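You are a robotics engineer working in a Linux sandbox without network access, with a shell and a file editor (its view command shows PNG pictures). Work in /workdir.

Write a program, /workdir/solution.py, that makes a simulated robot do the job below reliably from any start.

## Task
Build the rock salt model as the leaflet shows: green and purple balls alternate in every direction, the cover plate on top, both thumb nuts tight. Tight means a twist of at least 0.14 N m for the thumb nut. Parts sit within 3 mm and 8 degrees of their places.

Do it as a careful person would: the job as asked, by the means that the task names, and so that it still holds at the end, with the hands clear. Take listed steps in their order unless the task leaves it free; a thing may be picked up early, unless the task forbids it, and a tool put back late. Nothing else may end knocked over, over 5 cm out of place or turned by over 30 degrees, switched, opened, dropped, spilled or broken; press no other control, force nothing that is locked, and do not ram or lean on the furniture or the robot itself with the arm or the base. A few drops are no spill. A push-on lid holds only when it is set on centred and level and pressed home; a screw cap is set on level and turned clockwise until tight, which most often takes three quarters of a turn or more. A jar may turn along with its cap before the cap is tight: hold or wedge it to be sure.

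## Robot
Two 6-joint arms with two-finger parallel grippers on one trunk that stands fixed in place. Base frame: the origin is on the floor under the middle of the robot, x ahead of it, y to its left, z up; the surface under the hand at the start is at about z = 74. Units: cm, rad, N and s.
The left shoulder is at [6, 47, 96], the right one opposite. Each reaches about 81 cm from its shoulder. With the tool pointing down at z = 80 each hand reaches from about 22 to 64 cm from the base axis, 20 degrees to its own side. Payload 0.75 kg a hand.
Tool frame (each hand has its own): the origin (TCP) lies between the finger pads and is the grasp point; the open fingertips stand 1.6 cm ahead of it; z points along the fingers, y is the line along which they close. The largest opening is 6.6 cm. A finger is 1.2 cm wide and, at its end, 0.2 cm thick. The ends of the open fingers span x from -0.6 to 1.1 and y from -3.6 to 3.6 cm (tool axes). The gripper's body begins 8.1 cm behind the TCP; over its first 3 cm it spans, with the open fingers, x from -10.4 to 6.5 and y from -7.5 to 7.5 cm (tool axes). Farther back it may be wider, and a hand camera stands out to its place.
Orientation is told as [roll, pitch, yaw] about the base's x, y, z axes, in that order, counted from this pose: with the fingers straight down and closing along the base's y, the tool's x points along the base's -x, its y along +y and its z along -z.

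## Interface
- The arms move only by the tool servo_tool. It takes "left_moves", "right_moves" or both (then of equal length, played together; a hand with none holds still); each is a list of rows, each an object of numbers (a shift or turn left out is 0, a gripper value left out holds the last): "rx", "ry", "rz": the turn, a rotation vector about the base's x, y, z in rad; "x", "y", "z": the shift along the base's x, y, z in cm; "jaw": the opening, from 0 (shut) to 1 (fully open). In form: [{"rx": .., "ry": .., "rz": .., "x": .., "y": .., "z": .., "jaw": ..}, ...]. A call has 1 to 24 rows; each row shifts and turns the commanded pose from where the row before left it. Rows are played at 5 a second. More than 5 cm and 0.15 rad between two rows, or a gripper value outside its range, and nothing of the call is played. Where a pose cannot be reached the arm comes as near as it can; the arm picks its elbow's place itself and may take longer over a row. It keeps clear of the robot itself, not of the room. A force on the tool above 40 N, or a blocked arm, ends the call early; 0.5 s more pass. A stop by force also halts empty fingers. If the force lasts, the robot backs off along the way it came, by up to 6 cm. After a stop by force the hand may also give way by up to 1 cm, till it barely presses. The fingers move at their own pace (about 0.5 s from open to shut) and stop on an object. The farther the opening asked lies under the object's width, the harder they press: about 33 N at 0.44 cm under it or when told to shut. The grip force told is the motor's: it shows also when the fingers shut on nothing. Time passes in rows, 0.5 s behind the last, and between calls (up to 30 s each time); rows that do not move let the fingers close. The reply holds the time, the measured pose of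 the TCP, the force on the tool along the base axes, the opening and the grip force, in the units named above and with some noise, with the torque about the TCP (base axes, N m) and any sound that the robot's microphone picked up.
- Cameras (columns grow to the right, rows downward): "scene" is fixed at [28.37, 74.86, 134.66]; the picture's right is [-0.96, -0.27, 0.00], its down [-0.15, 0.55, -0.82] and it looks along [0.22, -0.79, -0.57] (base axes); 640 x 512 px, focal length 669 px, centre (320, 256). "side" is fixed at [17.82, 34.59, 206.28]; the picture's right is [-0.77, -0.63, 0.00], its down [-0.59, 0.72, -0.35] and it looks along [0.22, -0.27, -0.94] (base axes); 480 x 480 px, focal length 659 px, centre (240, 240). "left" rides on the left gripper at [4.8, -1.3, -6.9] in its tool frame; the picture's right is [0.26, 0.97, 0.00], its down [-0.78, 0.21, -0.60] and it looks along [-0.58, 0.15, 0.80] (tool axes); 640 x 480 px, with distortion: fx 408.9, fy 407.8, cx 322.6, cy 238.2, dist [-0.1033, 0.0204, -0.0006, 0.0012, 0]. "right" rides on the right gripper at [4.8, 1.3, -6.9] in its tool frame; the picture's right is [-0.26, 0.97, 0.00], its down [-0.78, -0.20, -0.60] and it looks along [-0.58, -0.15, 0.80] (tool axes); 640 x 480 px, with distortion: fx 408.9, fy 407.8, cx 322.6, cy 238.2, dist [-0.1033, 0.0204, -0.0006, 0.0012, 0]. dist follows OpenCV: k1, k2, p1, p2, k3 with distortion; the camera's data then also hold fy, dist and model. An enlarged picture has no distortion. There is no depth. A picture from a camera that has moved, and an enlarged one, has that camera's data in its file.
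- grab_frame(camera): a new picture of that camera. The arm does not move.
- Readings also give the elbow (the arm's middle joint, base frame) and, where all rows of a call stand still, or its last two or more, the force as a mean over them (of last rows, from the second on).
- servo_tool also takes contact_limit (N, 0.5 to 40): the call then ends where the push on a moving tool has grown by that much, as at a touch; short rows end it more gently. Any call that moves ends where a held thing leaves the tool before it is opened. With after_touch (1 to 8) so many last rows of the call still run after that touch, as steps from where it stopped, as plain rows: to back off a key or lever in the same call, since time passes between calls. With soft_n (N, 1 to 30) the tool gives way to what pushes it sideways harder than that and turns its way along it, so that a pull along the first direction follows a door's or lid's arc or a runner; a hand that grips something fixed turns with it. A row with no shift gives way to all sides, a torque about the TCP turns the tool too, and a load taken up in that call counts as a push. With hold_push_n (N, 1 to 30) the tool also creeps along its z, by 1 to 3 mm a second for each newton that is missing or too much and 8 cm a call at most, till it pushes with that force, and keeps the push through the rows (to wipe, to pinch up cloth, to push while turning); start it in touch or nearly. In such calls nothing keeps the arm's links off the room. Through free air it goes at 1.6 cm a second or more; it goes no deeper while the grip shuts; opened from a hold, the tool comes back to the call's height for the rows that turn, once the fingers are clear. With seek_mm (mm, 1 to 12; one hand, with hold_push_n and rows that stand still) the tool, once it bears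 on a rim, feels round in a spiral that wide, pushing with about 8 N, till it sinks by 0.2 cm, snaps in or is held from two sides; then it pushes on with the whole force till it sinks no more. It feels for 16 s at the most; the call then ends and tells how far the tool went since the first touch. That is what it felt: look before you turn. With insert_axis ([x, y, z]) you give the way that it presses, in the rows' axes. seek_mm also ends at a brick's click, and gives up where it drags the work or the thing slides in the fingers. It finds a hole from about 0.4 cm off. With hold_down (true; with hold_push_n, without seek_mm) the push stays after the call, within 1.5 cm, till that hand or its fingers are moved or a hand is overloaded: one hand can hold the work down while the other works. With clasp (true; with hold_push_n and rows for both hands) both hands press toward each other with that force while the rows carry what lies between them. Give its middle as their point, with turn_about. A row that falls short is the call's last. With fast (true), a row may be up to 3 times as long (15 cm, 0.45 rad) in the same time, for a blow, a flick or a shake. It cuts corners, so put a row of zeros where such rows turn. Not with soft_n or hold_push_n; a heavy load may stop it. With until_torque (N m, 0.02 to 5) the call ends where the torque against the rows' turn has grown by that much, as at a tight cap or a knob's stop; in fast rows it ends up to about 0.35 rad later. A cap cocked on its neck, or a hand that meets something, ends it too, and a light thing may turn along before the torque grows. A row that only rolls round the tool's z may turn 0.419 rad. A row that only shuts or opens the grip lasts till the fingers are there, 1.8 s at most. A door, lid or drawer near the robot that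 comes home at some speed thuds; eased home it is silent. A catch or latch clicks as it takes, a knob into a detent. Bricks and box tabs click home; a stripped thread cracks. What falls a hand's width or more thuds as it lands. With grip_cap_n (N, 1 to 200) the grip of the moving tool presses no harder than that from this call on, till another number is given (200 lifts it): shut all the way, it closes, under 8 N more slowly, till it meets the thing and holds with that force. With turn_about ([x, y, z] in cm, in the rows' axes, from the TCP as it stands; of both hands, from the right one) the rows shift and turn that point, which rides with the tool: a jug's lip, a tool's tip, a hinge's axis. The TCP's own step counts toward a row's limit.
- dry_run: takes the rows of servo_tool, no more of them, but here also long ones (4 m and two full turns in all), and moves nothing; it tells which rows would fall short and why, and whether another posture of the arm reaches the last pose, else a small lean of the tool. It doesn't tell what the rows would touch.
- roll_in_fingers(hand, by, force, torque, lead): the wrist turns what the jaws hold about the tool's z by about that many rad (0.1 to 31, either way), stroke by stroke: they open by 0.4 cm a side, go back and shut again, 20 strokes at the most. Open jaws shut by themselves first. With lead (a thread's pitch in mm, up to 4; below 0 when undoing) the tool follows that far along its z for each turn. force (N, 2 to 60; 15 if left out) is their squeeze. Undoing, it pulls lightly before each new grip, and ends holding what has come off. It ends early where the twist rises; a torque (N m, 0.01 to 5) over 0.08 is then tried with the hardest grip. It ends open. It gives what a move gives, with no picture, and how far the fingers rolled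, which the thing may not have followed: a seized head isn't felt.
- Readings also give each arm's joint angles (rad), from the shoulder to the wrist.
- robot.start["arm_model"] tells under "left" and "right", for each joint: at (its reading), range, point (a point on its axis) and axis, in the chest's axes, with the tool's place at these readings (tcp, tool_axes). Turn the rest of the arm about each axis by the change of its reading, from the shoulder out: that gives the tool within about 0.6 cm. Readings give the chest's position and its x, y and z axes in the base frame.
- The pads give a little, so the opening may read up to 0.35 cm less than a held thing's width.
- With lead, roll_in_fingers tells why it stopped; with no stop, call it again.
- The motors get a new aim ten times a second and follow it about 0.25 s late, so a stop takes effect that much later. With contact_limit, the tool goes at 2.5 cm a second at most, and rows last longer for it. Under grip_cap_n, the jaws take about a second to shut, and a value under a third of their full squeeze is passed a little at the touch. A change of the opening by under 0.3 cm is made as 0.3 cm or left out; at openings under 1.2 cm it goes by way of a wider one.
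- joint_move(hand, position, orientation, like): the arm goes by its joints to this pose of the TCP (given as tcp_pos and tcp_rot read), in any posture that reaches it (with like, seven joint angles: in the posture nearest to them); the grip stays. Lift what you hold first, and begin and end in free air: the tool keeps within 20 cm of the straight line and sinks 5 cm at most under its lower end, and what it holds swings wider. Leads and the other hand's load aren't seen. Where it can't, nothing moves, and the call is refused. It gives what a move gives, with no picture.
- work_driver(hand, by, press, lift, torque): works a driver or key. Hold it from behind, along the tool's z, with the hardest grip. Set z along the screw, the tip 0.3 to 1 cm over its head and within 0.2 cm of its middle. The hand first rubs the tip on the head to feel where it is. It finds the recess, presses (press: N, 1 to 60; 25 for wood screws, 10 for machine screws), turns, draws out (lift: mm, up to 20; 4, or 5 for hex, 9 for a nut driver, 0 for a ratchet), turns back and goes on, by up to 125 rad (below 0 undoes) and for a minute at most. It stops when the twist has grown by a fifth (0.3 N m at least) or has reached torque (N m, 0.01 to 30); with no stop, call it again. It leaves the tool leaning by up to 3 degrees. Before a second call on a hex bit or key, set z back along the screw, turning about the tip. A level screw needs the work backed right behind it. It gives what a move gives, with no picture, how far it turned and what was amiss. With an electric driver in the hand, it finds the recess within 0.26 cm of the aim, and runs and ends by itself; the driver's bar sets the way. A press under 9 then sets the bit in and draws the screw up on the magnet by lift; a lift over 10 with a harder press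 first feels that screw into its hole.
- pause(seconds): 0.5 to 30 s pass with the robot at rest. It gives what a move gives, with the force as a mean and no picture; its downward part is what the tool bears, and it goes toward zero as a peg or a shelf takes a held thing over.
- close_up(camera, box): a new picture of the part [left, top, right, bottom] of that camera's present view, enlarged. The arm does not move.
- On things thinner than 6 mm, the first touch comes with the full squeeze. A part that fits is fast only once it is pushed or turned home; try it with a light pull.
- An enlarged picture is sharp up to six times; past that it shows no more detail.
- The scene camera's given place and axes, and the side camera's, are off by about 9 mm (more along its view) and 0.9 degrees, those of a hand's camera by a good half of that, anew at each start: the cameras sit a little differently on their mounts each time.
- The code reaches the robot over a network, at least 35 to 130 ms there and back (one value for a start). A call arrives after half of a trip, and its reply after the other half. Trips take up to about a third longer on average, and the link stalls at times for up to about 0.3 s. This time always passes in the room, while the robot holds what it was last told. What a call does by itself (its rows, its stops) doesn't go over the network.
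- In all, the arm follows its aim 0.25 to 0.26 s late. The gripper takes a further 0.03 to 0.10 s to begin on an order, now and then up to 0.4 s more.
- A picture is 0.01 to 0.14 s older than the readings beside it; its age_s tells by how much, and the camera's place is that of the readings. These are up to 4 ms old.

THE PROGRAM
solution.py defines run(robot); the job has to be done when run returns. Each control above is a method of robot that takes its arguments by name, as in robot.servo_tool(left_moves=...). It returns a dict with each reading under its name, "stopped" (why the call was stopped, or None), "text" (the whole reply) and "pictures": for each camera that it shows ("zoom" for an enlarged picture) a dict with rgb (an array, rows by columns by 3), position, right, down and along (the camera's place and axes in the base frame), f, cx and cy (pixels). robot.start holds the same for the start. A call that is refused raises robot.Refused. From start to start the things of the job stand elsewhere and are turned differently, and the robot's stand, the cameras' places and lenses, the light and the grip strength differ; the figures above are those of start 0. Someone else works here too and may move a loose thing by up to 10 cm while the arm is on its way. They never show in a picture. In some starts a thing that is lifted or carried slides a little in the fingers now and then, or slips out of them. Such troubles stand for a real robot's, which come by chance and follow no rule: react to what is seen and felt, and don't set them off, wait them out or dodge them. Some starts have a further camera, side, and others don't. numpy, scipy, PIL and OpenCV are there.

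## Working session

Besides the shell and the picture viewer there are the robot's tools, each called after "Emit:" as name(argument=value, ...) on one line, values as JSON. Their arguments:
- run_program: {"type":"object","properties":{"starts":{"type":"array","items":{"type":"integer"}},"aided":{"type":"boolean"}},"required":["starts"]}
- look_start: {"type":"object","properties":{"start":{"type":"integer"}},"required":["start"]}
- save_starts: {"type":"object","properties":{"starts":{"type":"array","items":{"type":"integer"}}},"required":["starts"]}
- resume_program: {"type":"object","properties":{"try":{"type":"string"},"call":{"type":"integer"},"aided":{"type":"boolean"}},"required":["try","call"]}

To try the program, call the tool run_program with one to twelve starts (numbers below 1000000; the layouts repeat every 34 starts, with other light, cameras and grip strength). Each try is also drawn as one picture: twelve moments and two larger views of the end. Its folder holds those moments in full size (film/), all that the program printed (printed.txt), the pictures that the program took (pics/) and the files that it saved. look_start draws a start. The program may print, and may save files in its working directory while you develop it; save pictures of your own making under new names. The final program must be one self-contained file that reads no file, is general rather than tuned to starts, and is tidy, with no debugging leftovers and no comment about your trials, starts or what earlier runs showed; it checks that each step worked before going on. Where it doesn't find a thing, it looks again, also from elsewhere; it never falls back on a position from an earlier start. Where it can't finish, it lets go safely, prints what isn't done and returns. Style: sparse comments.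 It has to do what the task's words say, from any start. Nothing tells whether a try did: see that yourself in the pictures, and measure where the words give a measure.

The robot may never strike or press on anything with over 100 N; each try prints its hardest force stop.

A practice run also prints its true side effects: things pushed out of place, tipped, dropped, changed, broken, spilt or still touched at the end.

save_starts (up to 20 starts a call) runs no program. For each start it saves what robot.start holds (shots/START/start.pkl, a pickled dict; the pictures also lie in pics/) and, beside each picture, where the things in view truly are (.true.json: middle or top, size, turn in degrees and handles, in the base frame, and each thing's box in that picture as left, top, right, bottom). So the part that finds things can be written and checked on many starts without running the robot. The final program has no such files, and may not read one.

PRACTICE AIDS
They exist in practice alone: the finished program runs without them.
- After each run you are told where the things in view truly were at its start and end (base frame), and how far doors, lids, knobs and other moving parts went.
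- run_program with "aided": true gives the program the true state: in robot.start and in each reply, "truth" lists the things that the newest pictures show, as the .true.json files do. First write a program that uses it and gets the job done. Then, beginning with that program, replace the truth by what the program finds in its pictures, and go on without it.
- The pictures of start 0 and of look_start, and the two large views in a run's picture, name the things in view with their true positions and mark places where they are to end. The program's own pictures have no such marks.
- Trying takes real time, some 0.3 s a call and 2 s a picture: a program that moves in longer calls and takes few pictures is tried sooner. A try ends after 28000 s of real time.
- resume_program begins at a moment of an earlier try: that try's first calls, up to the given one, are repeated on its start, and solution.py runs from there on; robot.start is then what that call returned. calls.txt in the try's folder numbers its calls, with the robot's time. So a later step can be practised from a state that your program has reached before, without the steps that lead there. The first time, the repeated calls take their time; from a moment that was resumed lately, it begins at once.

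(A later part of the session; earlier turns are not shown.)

```bash
cd /workdir && sed -n 1,420p solution.py
```

```text
"""Builds the rock salt model: twelve balls, the cover plate and two thumb nuts. Units: cm, rad, N."""
import contextlib
import itertools

import cv2
import numpy as np
from scipy.spatial.transform import Rotation

DEG = np.pi / 180
UP = np.array([0., 0., 1.])
TOOL_DOWN = np.diag([-1., 1., -1.])
MAX_GAP = 6.6


class Failed(Exception):
    pass


def unit(v):
    v = np.asarray(v, float)
    return v / (np.linalg.norm(v, axis=-1, keepdims=True) + 1e-12)


def norm(v):
    return np.linalg.norm(v, axis=-1)


def rot(vector):
    return Rotation.from_rotvec(vector).as_matrix()


def rotvec(matrix):
    return Rotation.from_matrix(matrix).as_rotvec()


def wrap(angle, period=2 * np.pi):
    return (angle + period / 2) % period - period / 2


def heading(azimuth):
    return np.array([np.cos(azimuth), np.sin(azimuth), 0.])


def azimuth_of(v):
    return np.arctan2(v[1], v[0])


def attitude(azimuth, tilt):
    """Tool axes with a level closing line and the fingers leaning from straight down toward azimuth."""
    return rot(UP * azimuth) @ rot([0, -tilt, 0]) @ TOOL_DOWN


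def eased(count):
    """Shares of a way that is begun and ended gently."""
    return (1 - np.cos(np.linspace(0, np.pi, count + 1)[1:])) / 2


def apply(matrix, vector):
    return (matrix @ vector[..., None])[..., 0]


def solve(residuals, x, robust, rounds=12):
    """Least squares in which the first `robust` residuals may be outliers."""
    for turn in range(rounds):
        r = residuals(x)
        J = np.array([residuals(x + step) - r for step in np.eye(len(x)) * 1e-5]).T / 1e-5
        weights = np.ones(len(r))
        scale = max(1.5, 2 * np.median(np.abs(r[:robust]))) * max(1, 4 - turn)
        weights[:robust] = 1 / (1 + (r[:robust] / scale) ** 2)
        step = np.linalg.solve(J.T @ (J * weights[:, None]), J.T @ (weights * r))
        x = x - step
        if turn > 2 and np.abs(J @ step).max() < .05:
            break
    return x


class Arm:
    """One arm. Poses are true ones: the joint readings corrected by the calibration `cal`."""

    JOINTS = [0, 1, 3, 4, 5, 6]
    SLACK = np.array([4.5, 14, 8, 3.5, 2.5, 3.5]) * 1e-3
    RUN_UP = np.array([5, 8, 9, 12, 12, 14]) * 1e-3
    # joint offsets, sag of three joints, shift and lean of the base, shift and turn of the camera
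    CAL_SIGMA = np.r_[[.03] * 3, [.05] * 3, .012, .006, .004, [.3] * 3, [.003] * 2, [.6] * 3, [.008] * 3]

    def __init__(self, robot, side):
        self.robot, self.side = robot, side
        start = robot.start
        model = start["arm_model"][side]
        chest, origin = np.array(start["chest axes"]).T, np.array(start["chest position"])
        self.zero = np.array(model["at"])[self.JOINTS]
        self.axes = unit(np.array(model["axis"])[self.JOINTS] @ chest.T)
        self.points = np.array(model["point"])[self.JOINTS] @ chest.T + origin
        self.home = chest @ model["tcp"] + origin, rot(rotvec(chest @ np.array(model["tool_axes"]).T))
        self.shoulder = self.points[1]
        self.sign = np.sign(self.shoulder[1])
        self.cal = np.zeros(len(self.CAL_SIGMA))
        self.drag, self.knocks = np.zeros(6), 0
        self.read(start)
        self.goal = self.q
        camera = View(start["pictures"][side])
        p, R = self.forward(self.q)
        self.mount = R.T @ (camera.p - p), R.T @ camera.R

    def forward(self, q, jacobian=False):
        q = np.asarray(q, float)
        R, t = np.eye(3), np.zeros(3)
        axes, points = [], []
        for i, (axis, point) in enumerate(zip(self.axes, self.points)):
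            axes.append(R @ axis)
            points.append(R @ point + t)
            turn = rot((q[..., i] - self.zero[i])[..., None] * axis)
            t = t + apply(R, point - turn @ point)
            R = R @ turn
        p, R = R @ self.home[0] + t, R @ self.home[1]
        if not jacobian:
            return p, R
        return p, R, np.r_[np.cross(axes, p - np.array(points)).T, np.array(axes).T]

    def true(self, q, cal=None):
        cal = self.cal if cal is None else cal
        q = np.asarray(q, float)
        pitch = np.cumsum(q[..., [1, 2, 4]], axis=-1)
        sag = np.zeros_like(q)
        sag[..., 4] = np.cos(pitch[..., 2] - 1.57)
        sag[..., 2] = .8 * np.cos(pitch[..., 1] - 1.57) + .3 * sag[..., 4]
        sag[..., 1] = .5 * np.sin(pitch[..., 0] + .2) + .6 * sag[..., 2]
        p, R = self.forward(q + cal[:6] + sag * [0, cal[6], cal[7], 0, cal[8], 0])
        lean = rot(np.r_[cal[12:14], 0])
        return (p - self.shoulder) @ lean.T + self.shoulder + cal[9:12], lean @ R

    def eye(self, cal=None):
        """The hand camera's place and axes in the tool frame."""
        cal = self.cal if cal is None else cal
        return self.mount[0] + cal[14:17], self.mount[1] @ rot(cal[17:20])

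    def inverse(self, p, R, q=None, model=None):
        q = np.array(self.q if q is None else q)
        for _ in range(40):
            at, axes = (model or self.true)(q)
            J = self.forward(q, True)[2] * np.array([1, 1, 1, 20, 20, 20])[:, None]
            miss = np.r_[p - at, 20 * rotvec(R @ axes.T)]
            if norm(miss) < 2e-3:
                break
            step = np.linalg.solve(J.T @ J + .02 * np.eye(6), J.T @ miss)
            q += step * min(1, .3 / (np.abs(step).max() + 1e-12))
        return q

    def stretch(self, p, R):
        return norm(p - 20 * R[:, 2] - self.shoulder)

    def within_reach(self, p, R):
        while self.stretch(p, R) > 58:
            p = p + .3 * unit(self.shoulder - p + 20 * R[:, 2])
        return p

    def bearing(self, p):
        return azimuth_of(p - self.shoulder)

    def read(self, reply):
        side = self.side
        self.reply = reply
        R = Rotation.from_euler("xyz", reply[side + "_tcp_rot"]).as_matrix() @ TOOL_DOWN
        joints = np.array(reply[side + "_joint angles"])[self.JOINTS]
        self.q = self.inverse(np.array(reply[side + "_tcp_pos"]), R, joints, self.forward)
        self.gap = reply[side + "_finger_gap"]
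        self.force, self.torque = np.array(reply[side + "_contact_force"]), np.array(reply[side + "_ft_torque"])

    def pose(self):
        return self.true(self.q)

    def learn(self, share):
        """Has the next move make up for this share of the last one's miss."""
        self.goal = self.goal + share * (self.q - self.goal)

    def follow(self, path, gap=None, hold=False, learn=1.):
        """Moves along the joint readings `path`, each aim ahead by its joint's dead band. Returns why it stopped."""
        self.learn(learn)
        aims, last = [self.goal + self.drag], self.goal
        for q in path:
            moves = (np.abs(q - last) > 1.5e-3) & (not hold)
            self.drag = np.where(moves, np.sign(q - last) * self.SLACK, self.drag)
            last = np.where(moves, q, last)
            aims.append(q + self.drag)
        self.goal = path[-1]
        p, R = self.forward(np.array(aims))
        rows = []
        for i in range(len(path)):
            step = np.r_[p[i + 1] - p[i], rotvec(R[i + 1] @ R[i].T)]
            parts = int(max(norm(step[:3]) / 4.9, norm(step[3:]) / .147)) + 1
            rows += [dict(zip(("x", "y", "z", "rx", "ry", "rz"), (step / parts).tolist())) for _ in range(parts)]
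        if gap is not None:
            rows[0]["jaw"] = float(np.clip(gap / MAX_GAP, 0, 1))
        for i in range(0, len(rows), 24):
            self.read(self.robot.servo_tool(**{self.side + "_moves": rows[i:i + 24]}))
            if self.reply["stopped"]:
                self.goal, self.drag = self.q, np.zeros(6)
                self.knocks += "held thing" not in self.reply["stopped"]
                if self.knocks > 2:
                    self.knocks = 0
                    raise Failed(f"the {self.side} arm keeps running into something")
                return self.reply["stopped"]

    def jaws(self, gap, force=None):
        options = {"grip_cap_n": force} if force else {}
        rows = [{"jaw": float(np.clip(gap / MAX_GAP, 0, 1))}]
        self.read(self.robot.servo_tool(**{self.side + "_moves": rows}, **options))

    def posture(self, p, R):
        """Joint readings for a pose, with the wrist bent forward."""
        azimuth = self.bearing(p - 20 * R[:, 2])
        waist = self.zero[0] + self.axes[0, 2] * (azimuth - self.bearing(self.home[0]))
        wrist = self.inverse(p - 20 * R[:, 2] - 20 * UP, attitude(azimuth, 0), [waist, .5, 1.6, 0, 1, 0])
        forearm = self.true(wrist * [1, 1, 1, 0, 0, 0])[1]
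        bend = forearm.T @ R[:, 2]
        roll = np.arctan2(-bend[1], bend[0]) * np.sign(self.axes[3] @ (self.points[4] - self.points[2]))
        q = self.inverse(p, R, np.r_[wrist[:3], -roll, np.arccos(min(bend[2], 1)), roll])
        q[[3, 5]] = wrap(q[[3, 5]])
        return q

    def line(self, p, R, start=None, pace=3.):
        """Joint readings along a straight move that eases in and out. The wrist's joints turn evenly."""
        q = first = self.q if start is None else start
        last = self.posture(p, R)
        p0, R0 = self.true(first)
        rows = max(norm(p - p0) / pace, norm(rotvec(R @ R0.T)) / .13, np.abs(last - first).max() / .2)
        path = []
        for t in eased(int(1.4 * rows) + 2):
            q = first + t * (last - first)
            for _ in range(3):
                J = self.forward(q, True)[2][:3, :3]
                q[:3] += np.linalg.solve(J.T @ J + .1 * np.eye(3), J.T @ (p0 + t * (p - p0) - self.true(q)[0]))
            path.append(q)
        return path

    def move(self, p, R=None, pace=3.):
        R = self.pose()[1] if R is None else R
        return self.follow(self.line(self.within_reach(p, R), R, pace=pace))

    def line_up(self, grip, goal, R, tolerance, tries=8):
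        """Brings the tool's point `grip` to `goal`, every joint arriving the way it goes on when the tool sinks."""
        q = self.posture(goal - R @ grip, R)
        way = np.where(self.posture(goal - R @ grip - UP, R) - q > -1e-3, 1, -1)
        for attempt in range(tries):
            run_up = [q - way * self.RUN_UP * share for share in (1, 1, 1, .6, .25, 0)]
            self.follow(run_up, learn=(1, .8, .5)[min(attempt, 2)])
            p, axes = self.pose()
            if norm((p + axes @ grip - goal) * [1, 1, .4]) < tolerance:
                break

    def sink(self, depth, pace=.6):
        p, R = self.pose()
        return self.follow(self.line(p - UP * depth, R, pace=pace), hold=True)


class View:
    """A picture with its camera's lens, place `p` and axes `R`."""

    def __init__(self, picture):
        self.image = np.asarray(picture["rgb"], np.float32)
        self.height, self.width = self.image.shape[:2]
        self.f = picture["f"]
        self.lens = np.array([[self.f, 0, picture["cx"] - .5],
                              [0, picture.get("fy", self.f), picture["cy"] - .5], [0, 0, 1]])
        self.dist = np.array(picture.get("dist", np.zeros(5)), float)
        self.p = np.array(picture["position"], float)
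        self.R = rot(rotvec(np.c_[picture["right"], picture["down"], picture["along"]]))

    def rays(self, pixels):
        flat = cv2.undistortPointsIter(np.asarray(pixels, float).reshape(-1, 1, 2), self.lens, self.dist,
                                       None, None, (3, 20, 1e-7)).reshape(-1, 2)
        return unit(np.c_[flat, np.ones(len(flat))])

    def pixels(self, local):
        """Pixels of points in the camera's frame."""
        depth = np.maximum(local[..., 2], 1e-3)
        x, y = local[..., 0] / depth, local[..., 1] / depth
        k1, k2, p1, p2, k3 = self.dist
        r = np.minimum(x * x + y * y, 2.)
        gain = 1 + r * (k1 + r * (k2 + r * k3))
        u = x * gain + 2 * p1 * x * y + p2 * (r + 2 * x * x)
        v = y * gain + p1 * (r + 2 * y * y) + 2 * p2 * x * y
        return np.stack([self.lens[0, 0] * u + self.lens[0, 2], self.lens[1, 1] * v + self.lens[1, 2]], -1)

    def local(self, points):
        return (np.asarray(points, float) - self.p) @ self.R

    def project(self, points):
        return self.pixels(self.local(points))

    def inside(self, pixels, margin=2):
        u, v = pixels[..., 0], pixels[..., 1]
        return (u > margin) & (v > margin) & (u < self.width - 1 - margin) & (v < self.height - 1 - margin)

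    def sample(self, pixels, image=None):
        image = self.image if image is None else image
        grid = np.clip(pixels, -9, 9999).astype(np.float32).reshape(-1, pixels.shape[-2], 2)
        values = cv2.remap(image, grid, None, cv2.INTER_LINEAR, borderMode=cv2.BORDER_REPLICATE)
        return values.reshape(pixels.shape[:-1] + image.shape[2:])

    def across(self, local, tangents):
        """Pixels of edge points and the direction across each edge."""
        pixels = self.pixels(local)
        along = unit(self.pixels(local + .01 * tangents) - pixels)
        return pixels, along[..., ::-1] * [-1, 1]

    def step(self, pixels, normals, width):
        """Change of the log colour across edges."""
        return np.log((self.sample(pixels + width * normals) + 15) / (self.sample(pixels - width * normals) + 15))

    def snap(self, pixels, normals, reach, rising=False):
        """How far along its normal the strongest edge lies from each pixel, and whether there is one."""
        offsets = np.arange(-reach - 1.5, reach + 1.51, .5)
        lines = pixels + offsets[:, None, None] * normals
        profile = sum(self.sample(lines + k * normals[:, ::-1] * [1, -1]) for k in (-1, 0, 1)) / 3
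        slope = profile[2:] - profile[:-2]
        slope = np.maximum(slope.mean(-1), 0) if rising else norm(slope) / 1.7
        offsets = offsets[1:-1, None]
        best = (slope * (1 - .4 * (offsets / (reach + 1)) ** 2)).argmax(0)
        peak = slope[best, np.arange(len(best))]
        weights = np.maximum(slope - .6 * peak, 0) * (np.abs(offsets - offsets[best, 0]) <= 2)
        shift = (weights * offsets).sum(0) / (weights.sum(0) + 1e-9)
        return shift, (peak > 2.5) & (np.abs(shift) < reach) & self.inside(lines[0]) & self.inside(lines[-1])

    def planes(self, pixels, normals):
        """Normals of the planes through the camera that hold the edges at these pixels."""
        return unit(np.cross(self.rays(pixels), self.rays(pixels + normals[:, ::-1] * [1, -1])))


def around(axis, count):
    first = unit(np.cross(axis, [.1, 1, 0]))
    turn = np.arange(count)[:, None] * 2 * np.pi / count
    return np.cos(turn) * first + np.sin(turn) * np.cross(axis, first)


def segment(a, b, count, margin=.12):
    a, b = np.array(a, float), np.array(b, float)
    return np.c_[a + np.linspace(margin, 1 - margin, count)[:, None] * (b - a), np.tile(unit(b - a), (count, 1))]


def circle(centre, radius, count):
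    turn = np.arange(count) * 2 * np.pi / count
    spokes = np.c_[np.cos(turn), np.sin(turn), np.zeros(count)]
    return np.c_[centre + radius * spokes, np.cross(UP, spokes)]


def flanks(foot, height, radius, eye, count):
    """The two sides of an upright cylinder as seen from `eye`."""
    toward = (eye - foot) * [1, 1, 0]
    share = min(radius / norm(toward), 1)
    side = np.cross(UP, unit(toward)) * np.sqrt(1 - share ** 2)
    feet = [foot + radius * (share * unit(toward) + sign * side) for sign in (1, -1)]
    return np.r_[segment(feet[0], feet[0] + UP * height, count, .05),
                 segment(feet[1] + UP * height, feet[1], count, .05)]


def finger_edges(gap):
    """The fingertips' outline in the tool frame; each tangent runs with the finger on the same side."""
    corners = np.array([[1.527, 1.755, -2], [.815, .193, 1.555], [.815, -.006, 1.555],
                        [-.167, -.006, 1.552], [-1.457, .356, -2]]) + [0, gap / 2, 0]
    edges = np.r_[segment(*corners[:2], 8), segment(*corners[2:4], 6, .15), segment(*corners[3:], 8)]
    return np.r_[edges, edges * [1, -1, 1, -1, 1, -1]]


def limb(centre, radius, eye, count):
    """The outline of a sphere as seen from `eye`."""
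    toward, share = unit(eye - centre), radius / norm(eye - centre)
    spokes = around(toward, count)
    return np.c_[centre + radius * (share * toward + np.sqrt(1 - share ** 2) * spokes), np.cross(toward, spokes)]


def facing(edges, centre, eye):
    return unit((edges[:, :3] - centre) * [1, 1, 0]) @ unit((eye - centre) * [1, 1, 0])


def visible(eye, points, spheres):
    rays, distance = unit(points - eye), norm(points - eye)
    free = np.ones(distance.shape, bool)
    for centre, radius in spheres:
        along = rays @ (centre - eye)
        free &= (norm(eye + along[..., None] * rays - centre) > radius + .15) | (along > distance - .05)
        free &= norm(points - centre) > radius - .05
    return free


def axes_of(pose):
    return rot(np.r_[pose[4:], 0]) @ rot(UP * pose[3])


class Thing:
    """`pose` is its place, its turn and its lean. `rest` is the place's height over the table at the start."""

    MIDDLE = 0.

    def __init__(self, place, turn=0.):
        self.pose = np.r_[place, turn, 0, 0]

    @property
    def p(self):
        return self.pose[:3]

    @property
    def R(self):
        return axes_of(self.pose)

    def put(self, p, R):
        lean = np.cross(UP, R[:, 2])
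        lean = unit(lean) * np.arctan2(norm(lean), R[2, 2])
        self.pose = np.r_[p, rotvec(rot(-lean) @ R)[2], lean[:2]]

    def world(self, points):
        return np.asarray(points, float) @ self.R.T + self.p

    def middle(self):
        return self.world(-UP * self.MIDDLE)

    def upright(self):
        return self.R[2, 2] > .92

    def wobble(self):
```

Emit:
run_program(starts=[500,501,502,503,504,505,506,507,508,509,510,511])

```text
start 500: the program ran to its end; ended at 1877 s after 1113 calls; force stops 0; side effects: none; picture: runs/060_start500/film.png
truly, at the start (base frame, cm): sodium ball middle [47.8, -21.8, 76.3], turned -115.0 degrees; sodium ball middle [39.7, -24.6, 76.3], turned -115.0 degrees; chloride ball middle [45.3, -27.3, 77.2], turned -115.0 degrees; chloride ball middle [50.4, -16.4, 77.2], turned -115.0 degrees; sodium ball middle [44.7, -13.8, 76.3], turned -115.0 degrees; sodium ball middle [64.0, 17.1, 76.3], turned -63.0 degrees; chloride ball middle [42.2, -19.2, 77.2], turned -115.0 degrees; chloride ball middle [61.3, 22.4, 77.2], turned -63.0 degrees; sodium ball middle [58.5, 14.3, 76.3], turned -63.0 degrees; sodium ball middle [55.7, 19.6, 76.3], turned -63.0 degrees; chloride ball middle [58.5, 27.8, 77.2], turned -63.0 degrees; chloride ball middle [53.0, 24.9, 77.2], turned -63.0 degrees; cover plate middle [59.7, -20.4, 76.0], turned -89.0 degrees; thumb nut middle [59.7, -14.0, 75.5], turned 91.0 degrees; thumb nut middle [59.8, -26.8, 75.5], turned 91.0 degrees; peg board middle [45.0, -20.5, 75.1], turned -115.0 degrees
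truly, at the end (base frame, cm): sodium ball middle [50.1, -0.6, 80.9], turned -68.0 degrees; sodium ball middle [53.4, -0.4, 77.8], turned -68.0 degrees; chloride ball middle [50.1, -0.5, 77.8], turned -69.0 degrees; chloride ball middle [50.1, -0.5, 83.9], turned -66.0 degrees; sodium ball middle [53.4, -0.4, 83.9], turned -71.0 degrees; sodium ball middle [49.9, 2.8, 83.9], turned -109.0 degrees; chloride ball middle [53.4, -0.4, 80.8], turned -82.0 degrees; chloride ball middle [53.3, 3.0, 83.9], turned -105.0 degrees; sodium ball middle [53.3, 2.9, 80.9], turned -76.0 degrees; sodium ball middle [50.0, 2.8, 77.8], turned -108.0 degrees; chloride ball middle [50.0, 2.8, 80.8], turned -106.0 degrees; chloride ball middle [53.3, 2.9, 77.8], turned -106.0 degrees; cover plate middle [51.6, 1.2, 86.3], turned 1.0 degrees; thumb nut middle [53.3, 2.9, 87.4], turned 17.0 degrees; thumb nut middle [50.1, -0.5, 87.4], turned 61.0 degrees; peg board middle [45.1, -20.2, 75.1], turned -116.0 degrees
The rock salt model is built.

start 501: the program ran to its end; ended at 2449 s after 1424 calls; force stops 0; side effects: none; picture: runs/060_start501/film.png
truly, at the start (base frame, cm): sodium ball middle [48.9, -18.2, 76.3], turned -87.0 degrees; sodium ball middle [43.1, -24.5, 76.3], turned -87.0 degrees; chloride ball middle [49.3, -24.2, 77.2], turned -87.0 degrees; chloride ball middle [48.6, -12.2, 77.2], turned -87.0 degrees; sodium ball middle [42.4, -12.5, 76.3], turned -87.0 degrees; sodium ball middle [42.1, 14.8, 76.3], turned -125.0 degrees; chloride ball middle [42.7, -18.5, 77.2], turned -87.0 degrees; chloride ball middle [45.6, 19.7, 77.2], turned -125.0 degrees; sodium ball middle [37.0, 18.3, 76.3], turned -125.0 degrees; sodium ball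 middle [40.5, 23.3, 76.3], turned -125.0 degrees; chloride ball middle [49.0, 24.6, 77.2], turned -125.0 degrees; chloride ball middle [43.9, 28.2, 77.2], turned -125.0 degrees; cover plate middle [60.6, -20.1, 76.0], turned -77.0 degrees; thumb nut middle [59.2, -13.9, 75.5], turned 103.0 degrees; thumb nut middle [62.1, -26.4, 75.5], turned 103.0 degrees; peg board middle [45.8, -18.4, 75.1], turned -87.0 degrees
truly, at the end (base frame, cm): sodium ball middle [54.0, 0.6, 83.9], turned -30.0 degrees; sodium ball middle [54.0, 0.5, 77.8], turned -32.0 degrees; chloride ball middle [54.0, 0.6, 80.8], turned -30.0 degrees; chloride ball middle [53.5, 3.9, 83.9], turned -29.0 degrees; sodium ball middle [50.7, 0.1, 80.9], turned -33.0 degrees; sodium ball middle [53.5, 3.9, 80.9], turned -160.0 degrees; chloride ball middle [50.6, 0.1, 77.8], turned -33.0 degrees; chloride ball middle [53.6, 3.8, 77.8], turned -158.0 degrees; sodium ball middle [50.2, 3.5, 83.9], turned -162.0 degrees; sodium ball middle [50.3, 3.4, 77.8], turned -163.0 degrees; chloride ball middle [50.3, 3.4, 80.8], turned -163.0 degrees; chloride ball middle [50.6, 0.1, 83.9], turned 16.0 degrees; cover plate middle [52.1, 2.0, 86.3], turned 7.0 degrees; thumb nut middle [50.7, 0.1, 87.4], turned 84.0 degrees; thumb nut middle [53.5, 3.9, 87.4], turned 65.0 degrees; peg board middle [45.7, -18.5, 75.1], turned -86.0 degrees
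The rock salt model is built.

start 502: the program ran to its end; ended at 1851 s after 1048 calls; force stops 0; side effects: none; picture: runs/060_start502/film.png
truly, at the start (base frame, cm): sodium ball middle [53.5, -17.2, 76.3], turned -63.0 degrees; sodium ball middle [50.8, -25.4, 76.3], turned -63.0 degrees; chloride ball middle [56.3, -22.5, 77.2], turned -63.0 degrees; chloride ball middle [50.7, -11.9, 77.2], turned -63.0 degrees; sodium ball middle [45.2, -14.7, 76.3], turned -63.0 degrees; sodium ball middle [55.6, 17.0, 76.3], turned -120.0 degrees; chloride ball middle [48.0, -20.0, 77.2], turned -63.0 degrees; chloride ball middle [58.6, 22.2, 77.2], turned -120.0 degrees; sodium ball middle [50.2, 20.1, 76.3], turned -120.0 degrees; sodium ball middle [53.2, 25.3, 76.3], turned -120.0 degrees; chloride ball middle [61.6, 27.4, 77.2], turned -120.0 degrees; chloride ball middle [56.2, 30.5, 77.2], turned -120.0 degrees; cover plate middle [66.0, -19.0, 76.0], turned -90.0 degrees; thumb nut middle [66.0, -12.6, 75.5], turned 90.0 degrees; thumb nut middle [66.0, -25.4, 75.5], turned 90.0 degrees; peg board middle [50.7, -18.6, 75.1], turned -63.0 degrees
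truly, at the end (base frame, cm): sodium ball middle [53.5, -0.3, 83.9], turned -16.0 degrees; sodium ball middle [53.5, -0.3, 77.8], turned -16.0 degrees; chloride ball middle [53.5, -0.4, 80.8], turned -21.0 degrees; chloride ball middle [50.2, -0.5, 83.9], turned -24.0 degrees; sodium ball middle [50.1, -0.4, 80.9], turned -5.0 degrees; sodium ball middle [50.0, 2.9, 83.9], turned -164.0 degrees; chloride ball middle [50.2, -0.5, 77.8], turned -10.0 degrees; chloride ball middle [50.1, 2.9, 80.8], turned -164.0 degrees; sodium ball middle [50.0, 2.9, 77.8], turned -163.0 degrees; sodium ball middle [53.4, 3.0, 80.9], turned -162.0 degrees; chloride ball middle [53.4, 3.0, 83.9], turned -162.0 degrees; chloride ball middle [53.3, 3.0, 77.8], turned -159.0 degrees; cover plate middle [51.8, 1.3, 86.3], turned 2.0 degrees; thumb nut middle [53.4, 3.0, 87.4], turned 43.0 degrees; thumb nut middle [50.2, -0.5, 87.4], turned 89.0 degrees; peg board middle [50.4, -18.8, 75.1], turned -63.0 degrees
The rock salt model is built.

start 503: the program ran to its end; ended at 1765 s after 1043 calls; force stops 0; side effects: none; picture: runs/060_start503/film.png
truly, at the start (base frame, cm): sodium ball middle [46.0, -22.2, 76.3], turned -117.0 degrees; sodium ball middle [37.7, -24.6, 76.3], turned -117.0 degrees; chloride ball middle [43.2, -27.5, 77.2], turned -117.0 degrees; chloride ball middle [48.8, -16.9, 77.2], turned -117.0 degrees; sodium ball middle [43.3, -14.0, 76.3], turned -117.0 degrees; sodium ball middle [47.5, 16.7, 76.3], turned -85.0 degrees; chloride ball middle [40.5, -19.3, 77.2], turned -117.0 degrees; chloride ball middle [47.0, 22.7, 77.2], turned -85.0 degrees; sodium ball middle [41.3, 16.2, 76.3], turned -85.0 degrees; sodium ball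 middle [40.9, 22.2, 76.3], turned -85.0 degrees; chloride ball middle [46.5, 28.6, 77.2], turned -85.0 degrees; chloride ball middle [40.4, 28.1, 77.2], turned -85.0 degrees; cover plate middle [63.4, -19.4, 76.0], turned -97.0 degrees; thumb nut middle [64.1, -13.0, 75.5], turned 83.0 degrees; thumb nut middle [62.7, -25.7, 75.5], turned 83.0 degrees; wash bottle middle [47.5, -40.0, 78.2], turned -99.0 degrees
truly, at the end (base frame, cm): sodium ball middle [50.2, -0.3, 80.9], turned -66.0 degrees; sodium ball middle [53.6, -0.1, 77.8], turned -70.0 degrees; chloride ball middle [50.3, -0.2, 77.8], turned -56.0 degrees; chloride ball middle [50.3, -0.3, 83.9], turned -66.0 degrees; sodium ball middle [53.6, 0.0, 83.9], turned -69.0 degrees; sodium ball middle [50.0, 3.0, 83.9], turned -124.0 degrees; chloride ball middle [53.6, -0.1, 80.8], turned -72.0 degrees; chloride ball middle [53.4, 3.3, 83.9], turned -123.0 degrees; sodium ball middle [53.3, 3.3, 80.9], turned -121.0 degrees; sodium ball middle [50.0, 3.0, 77.8], turned -123.0 degrees; chloride ball middle [50.1, 3.0, 80.8], turned -125.0 degrees; chloride ball middle [53.4, 3.2, 77.8], turned -121.0 degrees; cover plate middle [51.8, 1.5, 86.3], turned 4.0 degrees; thumb nut middle [50.3, -0.3, 87.4], turned 40.0 degrees; thumb nut middle [53.4, 3.3, 87.4], turned 37.0 degrees; peg board middle [43.0, -21.2, 75.1], turned -117.0 degrees
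The rock salt model is built.

start 504: the program ran to its end; ended at 1769 s after 1063 calls; force stops 0; side effects: none; picture: runs/060_start504/film.png
truly, at the start (base frame, cm): sodium ball middle [54.4, -24.8, 76.3], turned -103.0 degrees; sodium ball middle [47.0, -29.2, 76.3], turned -103.0 degrees; chloride ball middle [53.1, -30.6, 77.2], turned -103.0 degrees; chloride ball middle [55.8, -18.9, 77.2], turned -103.0 degrees; sodium ball middle [49.7, -17.5, 76.3], turned -103.0 degrees; sodium ball middle [61.2, 16.4, 76.3], turned -97.0 degrees; chloride ball middle [48.4, -23.4, 77.2], turned -103.0 degrees; chloride ball middle [62.0, 22.3, 77.2], turned -97.0 degrees; sodium ball middle [55.1, 17.2, 76.3], turned -97.0 degrees; sodium ball middle [55.8, 23.1, 76.3], turned -97.0 degrees; chloride ball middle [62.7, 28.3, 77.2], turned -97.0 degrees; chloride ball middle [56.6, 29.1, 77.2], turned -97.0 degrees; cover plate middle [64.9, -20.3, 76.0], turned -94.0 degrees; thumb nut middle [65.3, -14.0, 75.5], turned 86.0 degrees; thumb nut middle [64.4, -26.7, 75.5], turned 86.0 degrees; lattice stand middle [51.5, 1.0, 80.9], turned -90.0 degrees
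truly, at the end (base frame, cm): sodium ball middle [53.6, -0.3, 83.9], turned -58.0 degrees; sodium ball middle [53.6, -0.2, 77.8], turned -47.0 degrees; chloride ball middle [53.6, -0.2, 80.8], turned -48.0 degrees; chloride ball middle [50.2, -0.2, 83.9], turned -57.0 degrees; sodium ball middle [50.3, -0.3, 80.9], turned -57.0 degrees; sodium ball middle [50.3, 3.0, 83.9], turned -139.0 degrees; chloride ball middle [50.3, -0.2, 77.8], turned -56.0 degrees; chloride ball middle [53.6, 3.1, 83.9], turned -140.0 degrees; sodium ball middle [53.6, 3.1, 80.9], turned -142.0 degrees; sodium ball middle [50.3, 3.1, 77.8], turned -150.0 degrees; chloride ball middle [50.3, 3.1, 80.8], turned -142.0 degrees; chloride ball middle [53.6, 3.1, 77.8], turned -144.0 degrees; cover plate middle [51.9, 1.5, 86.3], turned -1.0 degrees; thumb nut middle [53.6, 3.1, 87.4], turned 32.0 degrees; thumb nut middle [50.3, -0.3, 87.4], turned 77.0 degrees; peg board middle [50.9, -24.2, 75.1], turned -104.0 degrees
The rock salt model is built.

start 505: the program ran to its end; ended at 1732 s after 1004 calls; force stops 0; side effects: none; picture: runs/060_start505/film.png
truly, at the start (base frame, cm): sodium ball middle [45.0, -20.3, 76.3], turned -67.0 degrees; sodium ball middle [41.7, -28.3, 76.3], turned -67.0 degrees; chloride ball middle [47.4, -25.8, 77.2], turned -67.0 degrees; chloride ball middle [42.6, -14.8, 77.2], turned -67.0 degrees; sodium ball middle [36.9, -17.3, 76.3], turned -67.0 degrees; sodium ball middle [47.2, 19.0, 76.3], turned -64.0 degrees; chloride ball middle [39.3, -22.8, 77.2], turned -67.0 degrees; chloride ball middle [44.5, 24.3, 77.2], turned -64.0 degrees; sodium ball middle [41.6, 16.2, 76.3], turned -64.0 degrees; sodium ball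 middle [39.0, 21.6, 76.3], turned -64.0 degrees; chloride ball middle [41.9, 29.7, 77.2], turned -64.0 degrees; chloride ball middle [36.3, 27.0, 77.2], turned -64.0 degrees; cover plate middle [61.5, -24.5, 76.0], turned -109.0 degrees; thumb nut middle [63.6, -18.5, 75.5], turned 71.0 degrees; thumb nut middle [59.4, -30.6, 75.5], turned 71.0 degrees; wash bottle middle [47.5, -40.0, 78.2], turned -99.0 degrees
truly, at the end (base frame, cm): sodium ball middle [53.8, 0.2, 83.9], turned -18.0 degrees; sodium ball middle [53.7, 0.2, 77.8], turned -17.0 degrees; chloride ball middle [53.8, 0.2, 80.8], turned -15.0 degrees; chloride ball middle [50.4, -0.2, 83.9], turned -13.0 degrees; sodium ball middle [50.4, -0.1, 80.9], turned -14.0 degrees; sodium ball middle [50.1, 3.2, 83.9], turned -105.0 degrees; chloride ball middle [50.5, -0.2, 77.8], turned -14.0 degrees; chloride ball middle [53.4, 3.5, 83.9], turned -101.0 degrees; sodium ball middle [53.5, 3.5, 80.9], turned -127.0 degrees; sodium ball middle [50.1, 3.1, 77.8], turned -108.0 degrees; chloride ball middle [50.1, 3.2, 80.8], turned -113.0 degrees; chloride ball middle [53.4, 3.5, 77.8], turned -101.0 degrees; cover plate middle [51.9, 1.7, 86.3], turned 6.0 degrees; thumb nut middle [53.4, 3.5, 87.4], turned 55.0 degrees; thumb nut middle [50.4, -0.2, 87.4], turned 82.0 degrees; peg board middle [42.0, -21.8, 75.1], turned -66.0 degrees
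The rock salt model is built.

start 506: the program ran to its end; ended at 1798 s after 1047 calls; force stops 0; side effects: none; picture: runs/060_start506/film.png
truly, at the start (base frame, cm): sodium ball middle [43.5, -17.9, 76.3], turned -73.0 degrees; sodium ball middle [39.3, -25.4, 76.3], turned -73.0 degrees; chloride ball middle [45.2, -23.6, 77.2], turned -73.0 degrees; chloride ball middle [41.7, -12.1, 77.2], turned -73.0 degrees; sodium ball middle [35.8, -13.9, 76.3], turned -73.0 degrees; sodium ball middle [56.3, 15.1, 76.3], turned -111.0 degrees; chloride ball middle [37.6, -19.7, 77.2], turned -73.0 degrees; chloride ball middle [58.4, 20.7, 77.2], turned -111.0 degrees; sodium ball middle [50.5, 17.3, 76.3], turned -111.0 degrees; sodium ball middle [52.6, 22.9, 76.3], turned -111.0 degrees; chloride ball middle [60.6, 26.3, 77.2], turned -111.0 degrees; chloride ball middle [54.8, 28.5, 77.2], turned -111.0 degrees; cover plate middle [62.2, -18.2, 76.0], turned -89.0 degrees; thumb nut middle [62.1, -11.9, 75.5], turned 91.0 degrees; thumb nut middle [62.3, -24.6, 75.5], turned 91.0 degrees; peg board middle [40.5, -18.8, 75.1], turned -73.0 degrees
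truly, at the end (base frame, cm): sodium ball middle [53.5, -0.1, 83.9], turned -25.0 degrees; sodium ball middle [53.6, -0.1, 77.8], turned -28.0 degrees; chloride ball middle [53.5, -0.1, 80.8], turned -19.0 degrees; chloride ball middle [50.2, -0.3, 83.9], turned -24.0 degrees; sodium ball middle [50.2, -0.4, 80.9], turned -25.0 degrees; sodium ball middle [50.0, 3.0, 83.9], turned -142.0 degrees; chloride ball middle [50.2, -0.3, 77.8], turned -24.0 degrees; chloride ball middle [53.3, 3.3, 83.9], turned -151.0 degrees; sodium ball middle [53.4, 3.3, 80.9], turned -154.0 degrees; sodium ball middle [50.0, 3.0, 77.8], turned -154.0 degrees; chloride ball middle [50.0, 3.0, 80.8], turned -153.0 degrees; chloride ball middle [53.4, 3.3, 77.8], turned -154.0 degrees; cover plate middle [51.7, 1.5, 86.3], turned 3.0 degrees; thumb nut middle [53.3, 3.2, 87.4], turned 65.0 degrees; thumb nut middle [50.2, -0.3, 87.4], turned 66.0 degrees; peg board middle [55.0, 22.2, 75.1], turned -110.0 degrees
The rock salt model is built.

start 507: the program ran to its end; ended at 1796 s after 1057 calls; force stops 0; side effects: none; picture: runs/060_start507/film.png
truly, at the start (base frame, cm): sodium ball middle [48.4, -20.2, 76.3], turned -106.0 degrees; sodium ball middle [40.8, -24.3, 76.3], turned -106.0 degrees; chloride ball middle [46.7, -26.0, 77.2], turned -106.0 degrees; chloride ball middle [50.1, -14.5, 77.2], turned -106.0 degrees; sodium ball middle [44.1, -12.8, 76.3], turned -106.0 degrees; sodium ball middle [38.6, 13.9, 76.3], turned -125.0 degrees; chloride ball middle [42.4, -18.5, 77.2], turned -106.0 degrees; chloride ball middle [42.0, 18.8, 77.2], turned -125.0 degrees; sodium ball middle [33.5, 17.4, 76.3], turned -125.0 degrees; sodium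 ball middle [36.9, 22.4, 76.3], turned -125.0 degrees; chloride ball middle [45.4, 23.8, 77.2], turned -125.0 degrees; chloride ball middle [40.4, 27.3, 77.2], turned -125.0 degrees; cover plate middle [65.2, -17.3, 76.0], turned -94.0 degrees; thumb nut middle [65.6, -10.9, 75.5], turned 86.0 degrees; thumb nut middle [64.7, -23.7, 75.5], turned 86.0 degrees; wash bottle middle [47.5, -40.0, 78.2], turned -99.0 degrees
truly, at the end (base frame, cm): sodium ball middle [49.9, -0.6, 80.9], turned 33.0 degrees; sodium ball middle [53.2, -0.6, 77.8], turned -62.0 degrees; chloride ball middle [49.9, -0.6, 77.8], turned -59.0 degrees; chloride ball middle [49.9, -0.6, 83.9], turned -59.0 degrees; sodium ball middle [53.3, -0.6, 83.9], turned -64.0 degrees; sodium ball middle [49.9, 2.7, 83.9], turned -166.0 degrees; chloride ball middle [53.3, -0.6, 80.8], turned -63.0 degrees; chloride ball middle [49.9, 2.7, 80.8], turned -169.0 degrees; sodium ball middle [53.2, 2.8, 80.9], turned -167.0 degrees; sodium ball middle [49.8, 2.7, 77.8], turned -169.0 degrees; chloride ball middle [53.2, 2.8, 83.9], turned -168.0 degrees; chloride ball middle [53.2, 2.7, 77.8], turned -166.0 degrees; cover plate middle [51.5, 1.1, 86.3], turned 0.0 degrees; thumb nut middle [53.2, 2.7, 87.4], turned 39.0 degrees; thumb nut middle [49.9, -0.6, 87.4], turned 34.0 degrees; peg board middle [45.3, -19.7, 75.1], turned -106.0 degrees
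The rock salt model is built.

start 508: the program ran to its end; ended at 1663 s after 1000 calls; force stops 0; side effects: none; picture: runs/060_start508/film.png
truly, at the start (base frame, cm): sodium ball middle [51.5, -16.5, 76.3], turned -93.0 degrees; sodium ball middle [45.0, -22.3, 76.3], turned -93.0 degrees; chloride ball middle [51.2, -22.5, 77.2], turned -93.0 degrees; chloride ball middle [51.7, -10.5, 77.2], turned -93.0 degrees; sodium ball middle [45.6, -10.3, 76.3], turned -93.0 degrees; sodium ball middle [52.3, 14.2, 76.3], turned -125.0 degrees; chloride ball middle [45.3, -16.3, 77.2], turned -93.0 degrees; chloride ball middle [55.7, 19.2, 77.2], turned -125.0 degrees; sodium ball middle [47.2, 17.8, 76.3], turned -125.0 degrees; sodium ball middle [50.6, 22.7, 76.3], turned -125.0 degrees; chloride ball middle [59.2, 24.1, 77.2], turned -125.0 degrees; chloride ball middle [54.1, 27.6, 77.2], turned -125.0 degrees; cover plate middle [66.0, -20.7, 76.0], turned -68.0 degrees; thumb nut middle [63.6, -14.7, 75.5], turned 112.0 degrees; thumb nut middle [68.3, -26.6, 75.5], turned 112.0 degrees; lattice stand middle [51.5, 1.0, 80.9], turned -90.0 degrees
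truly, at the end (base frame, cm): sodium ball middle [53.5, -0.3, 83.9], turned -48.0 degrees; sodium ball middle [53.6, -0.3, 77.8], turned -47.0 degrees; chloride ball middle [53.5, -0.3, 80.8], turned -48.0 degrees; chloride ball middle [50.2, -0.5, 83.9], turned -65.0 degrees; sodium ball middle [50.2, -0.4, 80.9], turned -50.0 degrees; sodium ball middle [50.0, 2.9, 83.9], turned -146.0 degrees; chloride ball middle [50.2, -0.4, 77.8], turned -49.0 degrees; chloride ball middle [50.0, 2.9, 80.8], turned -166.0 degrees; sodium ball middle [50.1, 2.9, 77.8], turned -168.0 degrees; sodium ball middle [53.4, 3.0, 80.9], turned -171.0 degrees; chloride ball middle [53.4, 3.0, 83.9], turned -165.0 degrees; chloride ball middle [53.4, 3.1, 77.8], turned -165.0 degrees; cover plate middle [51.8, 1.3, 86.3], turned 2.0 degrees; thumb nut middle [50.2, -0.4, 87.4], turned 77.0 degrees; thumb nut middle [53.4, 3.0, 87.4], turned 136.0 degrees; peg board middle [48.0, -16.8, 75.1], turned -92.0 degrees
The rock salt model is built.

start 509: the program ran to its end; ended at 1789 s after 1054 calls; force stops 0; side effects: none; picture: runs/060_start509/film.png
truly, at the start (base frame, cm): sodium ball middle [56.0, -22.1, 76.3], turned -77.0 degrees; sodium ball middle [51.4, -29.3, 76.3], turned -77.0 degrees; chloride ball middle [57.4, -27.9, 77.2], turned -77.0 degrees; chloride ball middle [54.7, -16.2, 77.2], turned -77.0 degrees; sodium ball middle [48.6, -17.7, 76.3], turned -77.0 degrees; sodium ball middle [52.0, 16.0, 76.3], turned -112.0 degrees; chloride ball middle [50.0, -23.5, 77.2], turned -77.0 degrees; chloride ball middle [54.2, 21.6, 77.2], turned -112.0 degrees; sodium ball middle [46.3, 18.3, 76.3], turned -112.0 degrees; sodium ball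 middle [48.5, 23.8, 76.3], turned -112.0 degrees; chloride ball middle [56.5, 27.1, 77.2], turned -112.0 degrees; chloride ball middle [50.7, 29.4, 77.2], turned -112.0 degrees; cover plate middle [67.1, -21.1, 76.0], turned -99.0 degrees; thumb nut middle [68.1, -14.8, 75.5], turned 81.0 degrees; thumb nut middle [66.2, -27.5, 75.5], turned 81.0 degrees; peg board middle [53.0, -22.8, 75.1], turned -77.0 degrees
truly, at the end (base frame, cm): sodium ball middle [54.0, 0.4, 83.9], turned -24.0 degrees; sodium ball middle [54.0, 0.4, 77.8], turned -16.0 degrees; chloride ball middle [54.0, 0.5, 80.8], turned -25.0 degrees; chloride ball middle [50.7, -0.1, 83.9], turned -24.0 degrees; sodium ball middle [50.6, 0.0, 80.9], turned -24.0 degrees; sodium ball middle [50.2, 3.3, 83.9], turned -148.0 degrees; chloride ball middle [50.7, 0.0, 77.8], turned -24.0 degrees; chloride ball middle [53.5, 3.7, 83.9], turned -147.0 degrees; sodium ball middle [53.5, 3.7, 80.9], turned -147.0 degrees; sodium ball middle [50.3, 3.3, 77.8], turned -151.0 degrees; chloride ball middle [50.2, 3.3, 80.8], turned -149.0 degrees; chloride ball middle [53.6, 3.7, 77.8], turned -156.0 degrees; cover plate middle [52.1, 1.9, 86.3], turned 7.0 degrees; thumb nut middle [53.5, 3.8, 87.4], turned 49.0 degrees; thumb nut middle [50.7, 0.0, 87.4], turned 62.0 degrees; peg board middle [52.7, -23.3, 75.1], turned -76.0 degrees
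The rock salt model is built.

start 510: the program ran to its end; ended at 1827 s after 1060 calls; force stops 0; side effects: none; picture: runs/060_start510/film.png
truly, at the start (base frame, cm): sodium ball middle [49.5, -15.9, 76.3], turned -92.0 degrees; sodium ball middle [43.2, -21.7, 76.3], turned -92.0 degrees; chloride ball middle [49.4, -21.9, 77.2], turned -92.0 degrees; chloride ball middle [49.7, -9.9, 77.2], turned -92.0 degrees; sodium ball middle [43.5, -9.7, 76.3], turned -92.0 degrees; sodium ball middle [49.5, 18.7, 76.3], turned -108.0 degrees; chloride ball middle [43.3, -15.7, 77.2], turned -92.0 degrees; chloride ball middle [51.4, 24.4, 77.2], turned -108.0 degrees; sodium ball middle [43.6, 20.6, 76.3], turned -108.0 degrees; sodium ball middle [45.5, 26.3, 76.3], turned -108.0 degrees; chloride ball middle [53.2, 30.1, 77.2], turned -108.0 degrees; chloride ball middle [47.3, 32.0, 77.2], turned -108.0 degrees; cover plate middle [65.3, -24.9, 76.0], turned -72.0 degrees; thumb nut middle [63.3, -18.8, 75.5], turned 108.0 degrees; thumb nut middle [67.2, -31.0, 75.5], turned 108.0 degrees; peg board middle [46.4, -15.8, 75.1], turned -92.0 degrees
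truly, at the end (base frame, cm): sodium ball middle [53.7, -0.2, 83.9], turned -40.0 degrees; sodium ball middle [53.7, -0.2, 77.8], turned -36.0 degrees; chloride ball middle [53.7, -0.2, 80.8], turned -41.0 degrees; chloride ball middle [50.4, -0.4, 83.9], turned -59.0 degrees; sodium ball middle [50.4, -0.3, 80.9], turned -41.0 degrees; sodium ball middle [50.3, 2.9, 83.9], turned -148.0 degrees; chloride ball middle [50.4, -0.4, 77.8], turned -41.0 degrees; chloride ball middle [53.6, 3.2, 83.9], turned -148.0 degrees; sodium ball middle [53.6, 3.2, 80.9], turned -149.0 degrees; sodium ball middle [50.2, 3.0, 77.8], turned -150.0 degrees; chloride ball middle [50.3, 3.0, 80.8], turned -149.0 degrees; chloride ball middle [53.5, 3.2, 77.8], turned -156.0 degrees; cover plate middle [52.0, 1.4, 86.3], turned 3.0 degrees; thumb nut middle [50.4, -0.4, 87.4], turned 86.0 degrees; thumb nut middle [53.6, 3.1, 87.4], turned 129.0 degrees; peg board middle [46.1, -15.9, 75.1], turned -90.0 degrees
The rock salt model is built.

start 511: the program ran to its end; ended at 1807 s after 1058 calls; force stops 0; side effects: none; picture: runs/060_start511/film.png
truly, at the start (base frame, cm): sodium ball middle [56.1, -21.9, 76.3], turned -99.0 degrees; sodium ball middle [49.1, -26.8, 76.3], turned -99.0 degrees; chloride ball middle [55.2, -27.8, 77.2], turned -99.0 degrees; chloride ball middle [57.1, -15.9, 77.2], turned -99.0 degrees; sodium ball middle [51.0, -14.9, 76.3], turned -99.0 degrees; sodium ball middle [46.6, 17.4, 76.3], turned -121.0 degrees; chloride ball middle [50.0, -20.9, 77.2], turned -99.0 degrees; chloride ball middle [49.7, 22.5, 77.2], turned -121.0 degrees; sodium ball middle [41.3, 20.6, 76.3], turned -121.0 degrees; sodium ball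 middle [44.4, 25.7, 76.3], turned -121.0 degrees; chloride ball middle [52.8, 27.6, 77.2], turned -121.0 degrees; chloride ball middle [47.6, 30.9, 77.2], turned -121.0 degrees; cover plate middle [67.4, -18.9, 76.0], turned -95.0 degrees; thumb nut middle [68.0, -12.5, 75.5], turned 85.0 degrees; thumb nut middle [66.8, -25.2, 75.5], turned 85.0 degrees; wash bottle middle [47.5, -40.0, 78.2], turned -99.0 degrees
truly, at the end (base frame, cm): sodium ball middle [53.2, -0.8, 83.9], turned -60.0 degrees; sodium ball middle [53.2, -0.7, 77.8], turned -53.0 degrees; chloride ball middle [53.2, -0.8, 80.8], turned -45.0 degrees; chloride ball middle [49.9, -0.8, 83.9], turned -55.0 degrees; sodium ball middle [49.9, -0.7, 80.9], turned -54.0 degrees; sodium ball middle [50.0, 2.6, 83.9], turned -168.0 degrees; chloride ball middle [49.9, -0.7, 77.8], turned -56.0 degrees; chloride ball middle [50.0, 2.6, 80.8], turned -167.0 degrees; sodium ball middle [53.3, 2.5, 80.9], turned -168.0 degrees; sodium ball middle [49.9, 2.6, 77.8], turned -168.0 degrees; chloride ball middle [53.3, 2.5, 83.9], turned -167.0 degrees; chloride ball middle [53.3, 2.5, 77.8], turned -174.0 degrees; cover plate middle [51.6, 0.9, 86.3], turned -2.0 degrees; thumb nut middle [53.3, 2.6, 87.4], turned -9.0 degrees; thumb nut middle [49.9, -0.7, 87.4], turned 56.0 degrees; peg board middle [52.5, -21.8, 75.1], turned -99.0 degrees
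The rock salt model is built.
```

```bash
cd /workdir && cp solution.py dev/solution_060.py && cp -r src dev/src_060 && ls runs/060_start501 && head -5 runs/060_start501/calls.txt && for s in 500 501 502 503 504 505 506 507 508 509 510 511; do echo "== $s: $(wc -l < runs/060_start$s/calls.txt) calls; stops:"; grep -i -n -E "stop|left the|held|thud|crack" runs/060_start$s/calls.txt | cut -c1-200 | head -8; done
```

```text
calls.txt
film
film.png
pics
printed.txt
solution.py
1 0.1 s grab_frame
2 2.9 s servo_tool
3 3.0 s grab_frame
4 4.5 s servo_tool
5 4.6 s grab_frame
== 500: 1113 calls; stops:
== 501: 1424 calls; stops:
== 502: 1048 calls; stops:
== 503: 1043 calls; stops:
== 504: 1063 calls; stops:
== 505: 1004 calls; stops:
== 506: 1047 calls; stops:
== 507: 1057 calls; stops:
== 508: 1000 calls; stops:
== 509: 1054 calls; stops:
== 510: 1060 calls; stops:
== 511: 1058 calls; stops:
```

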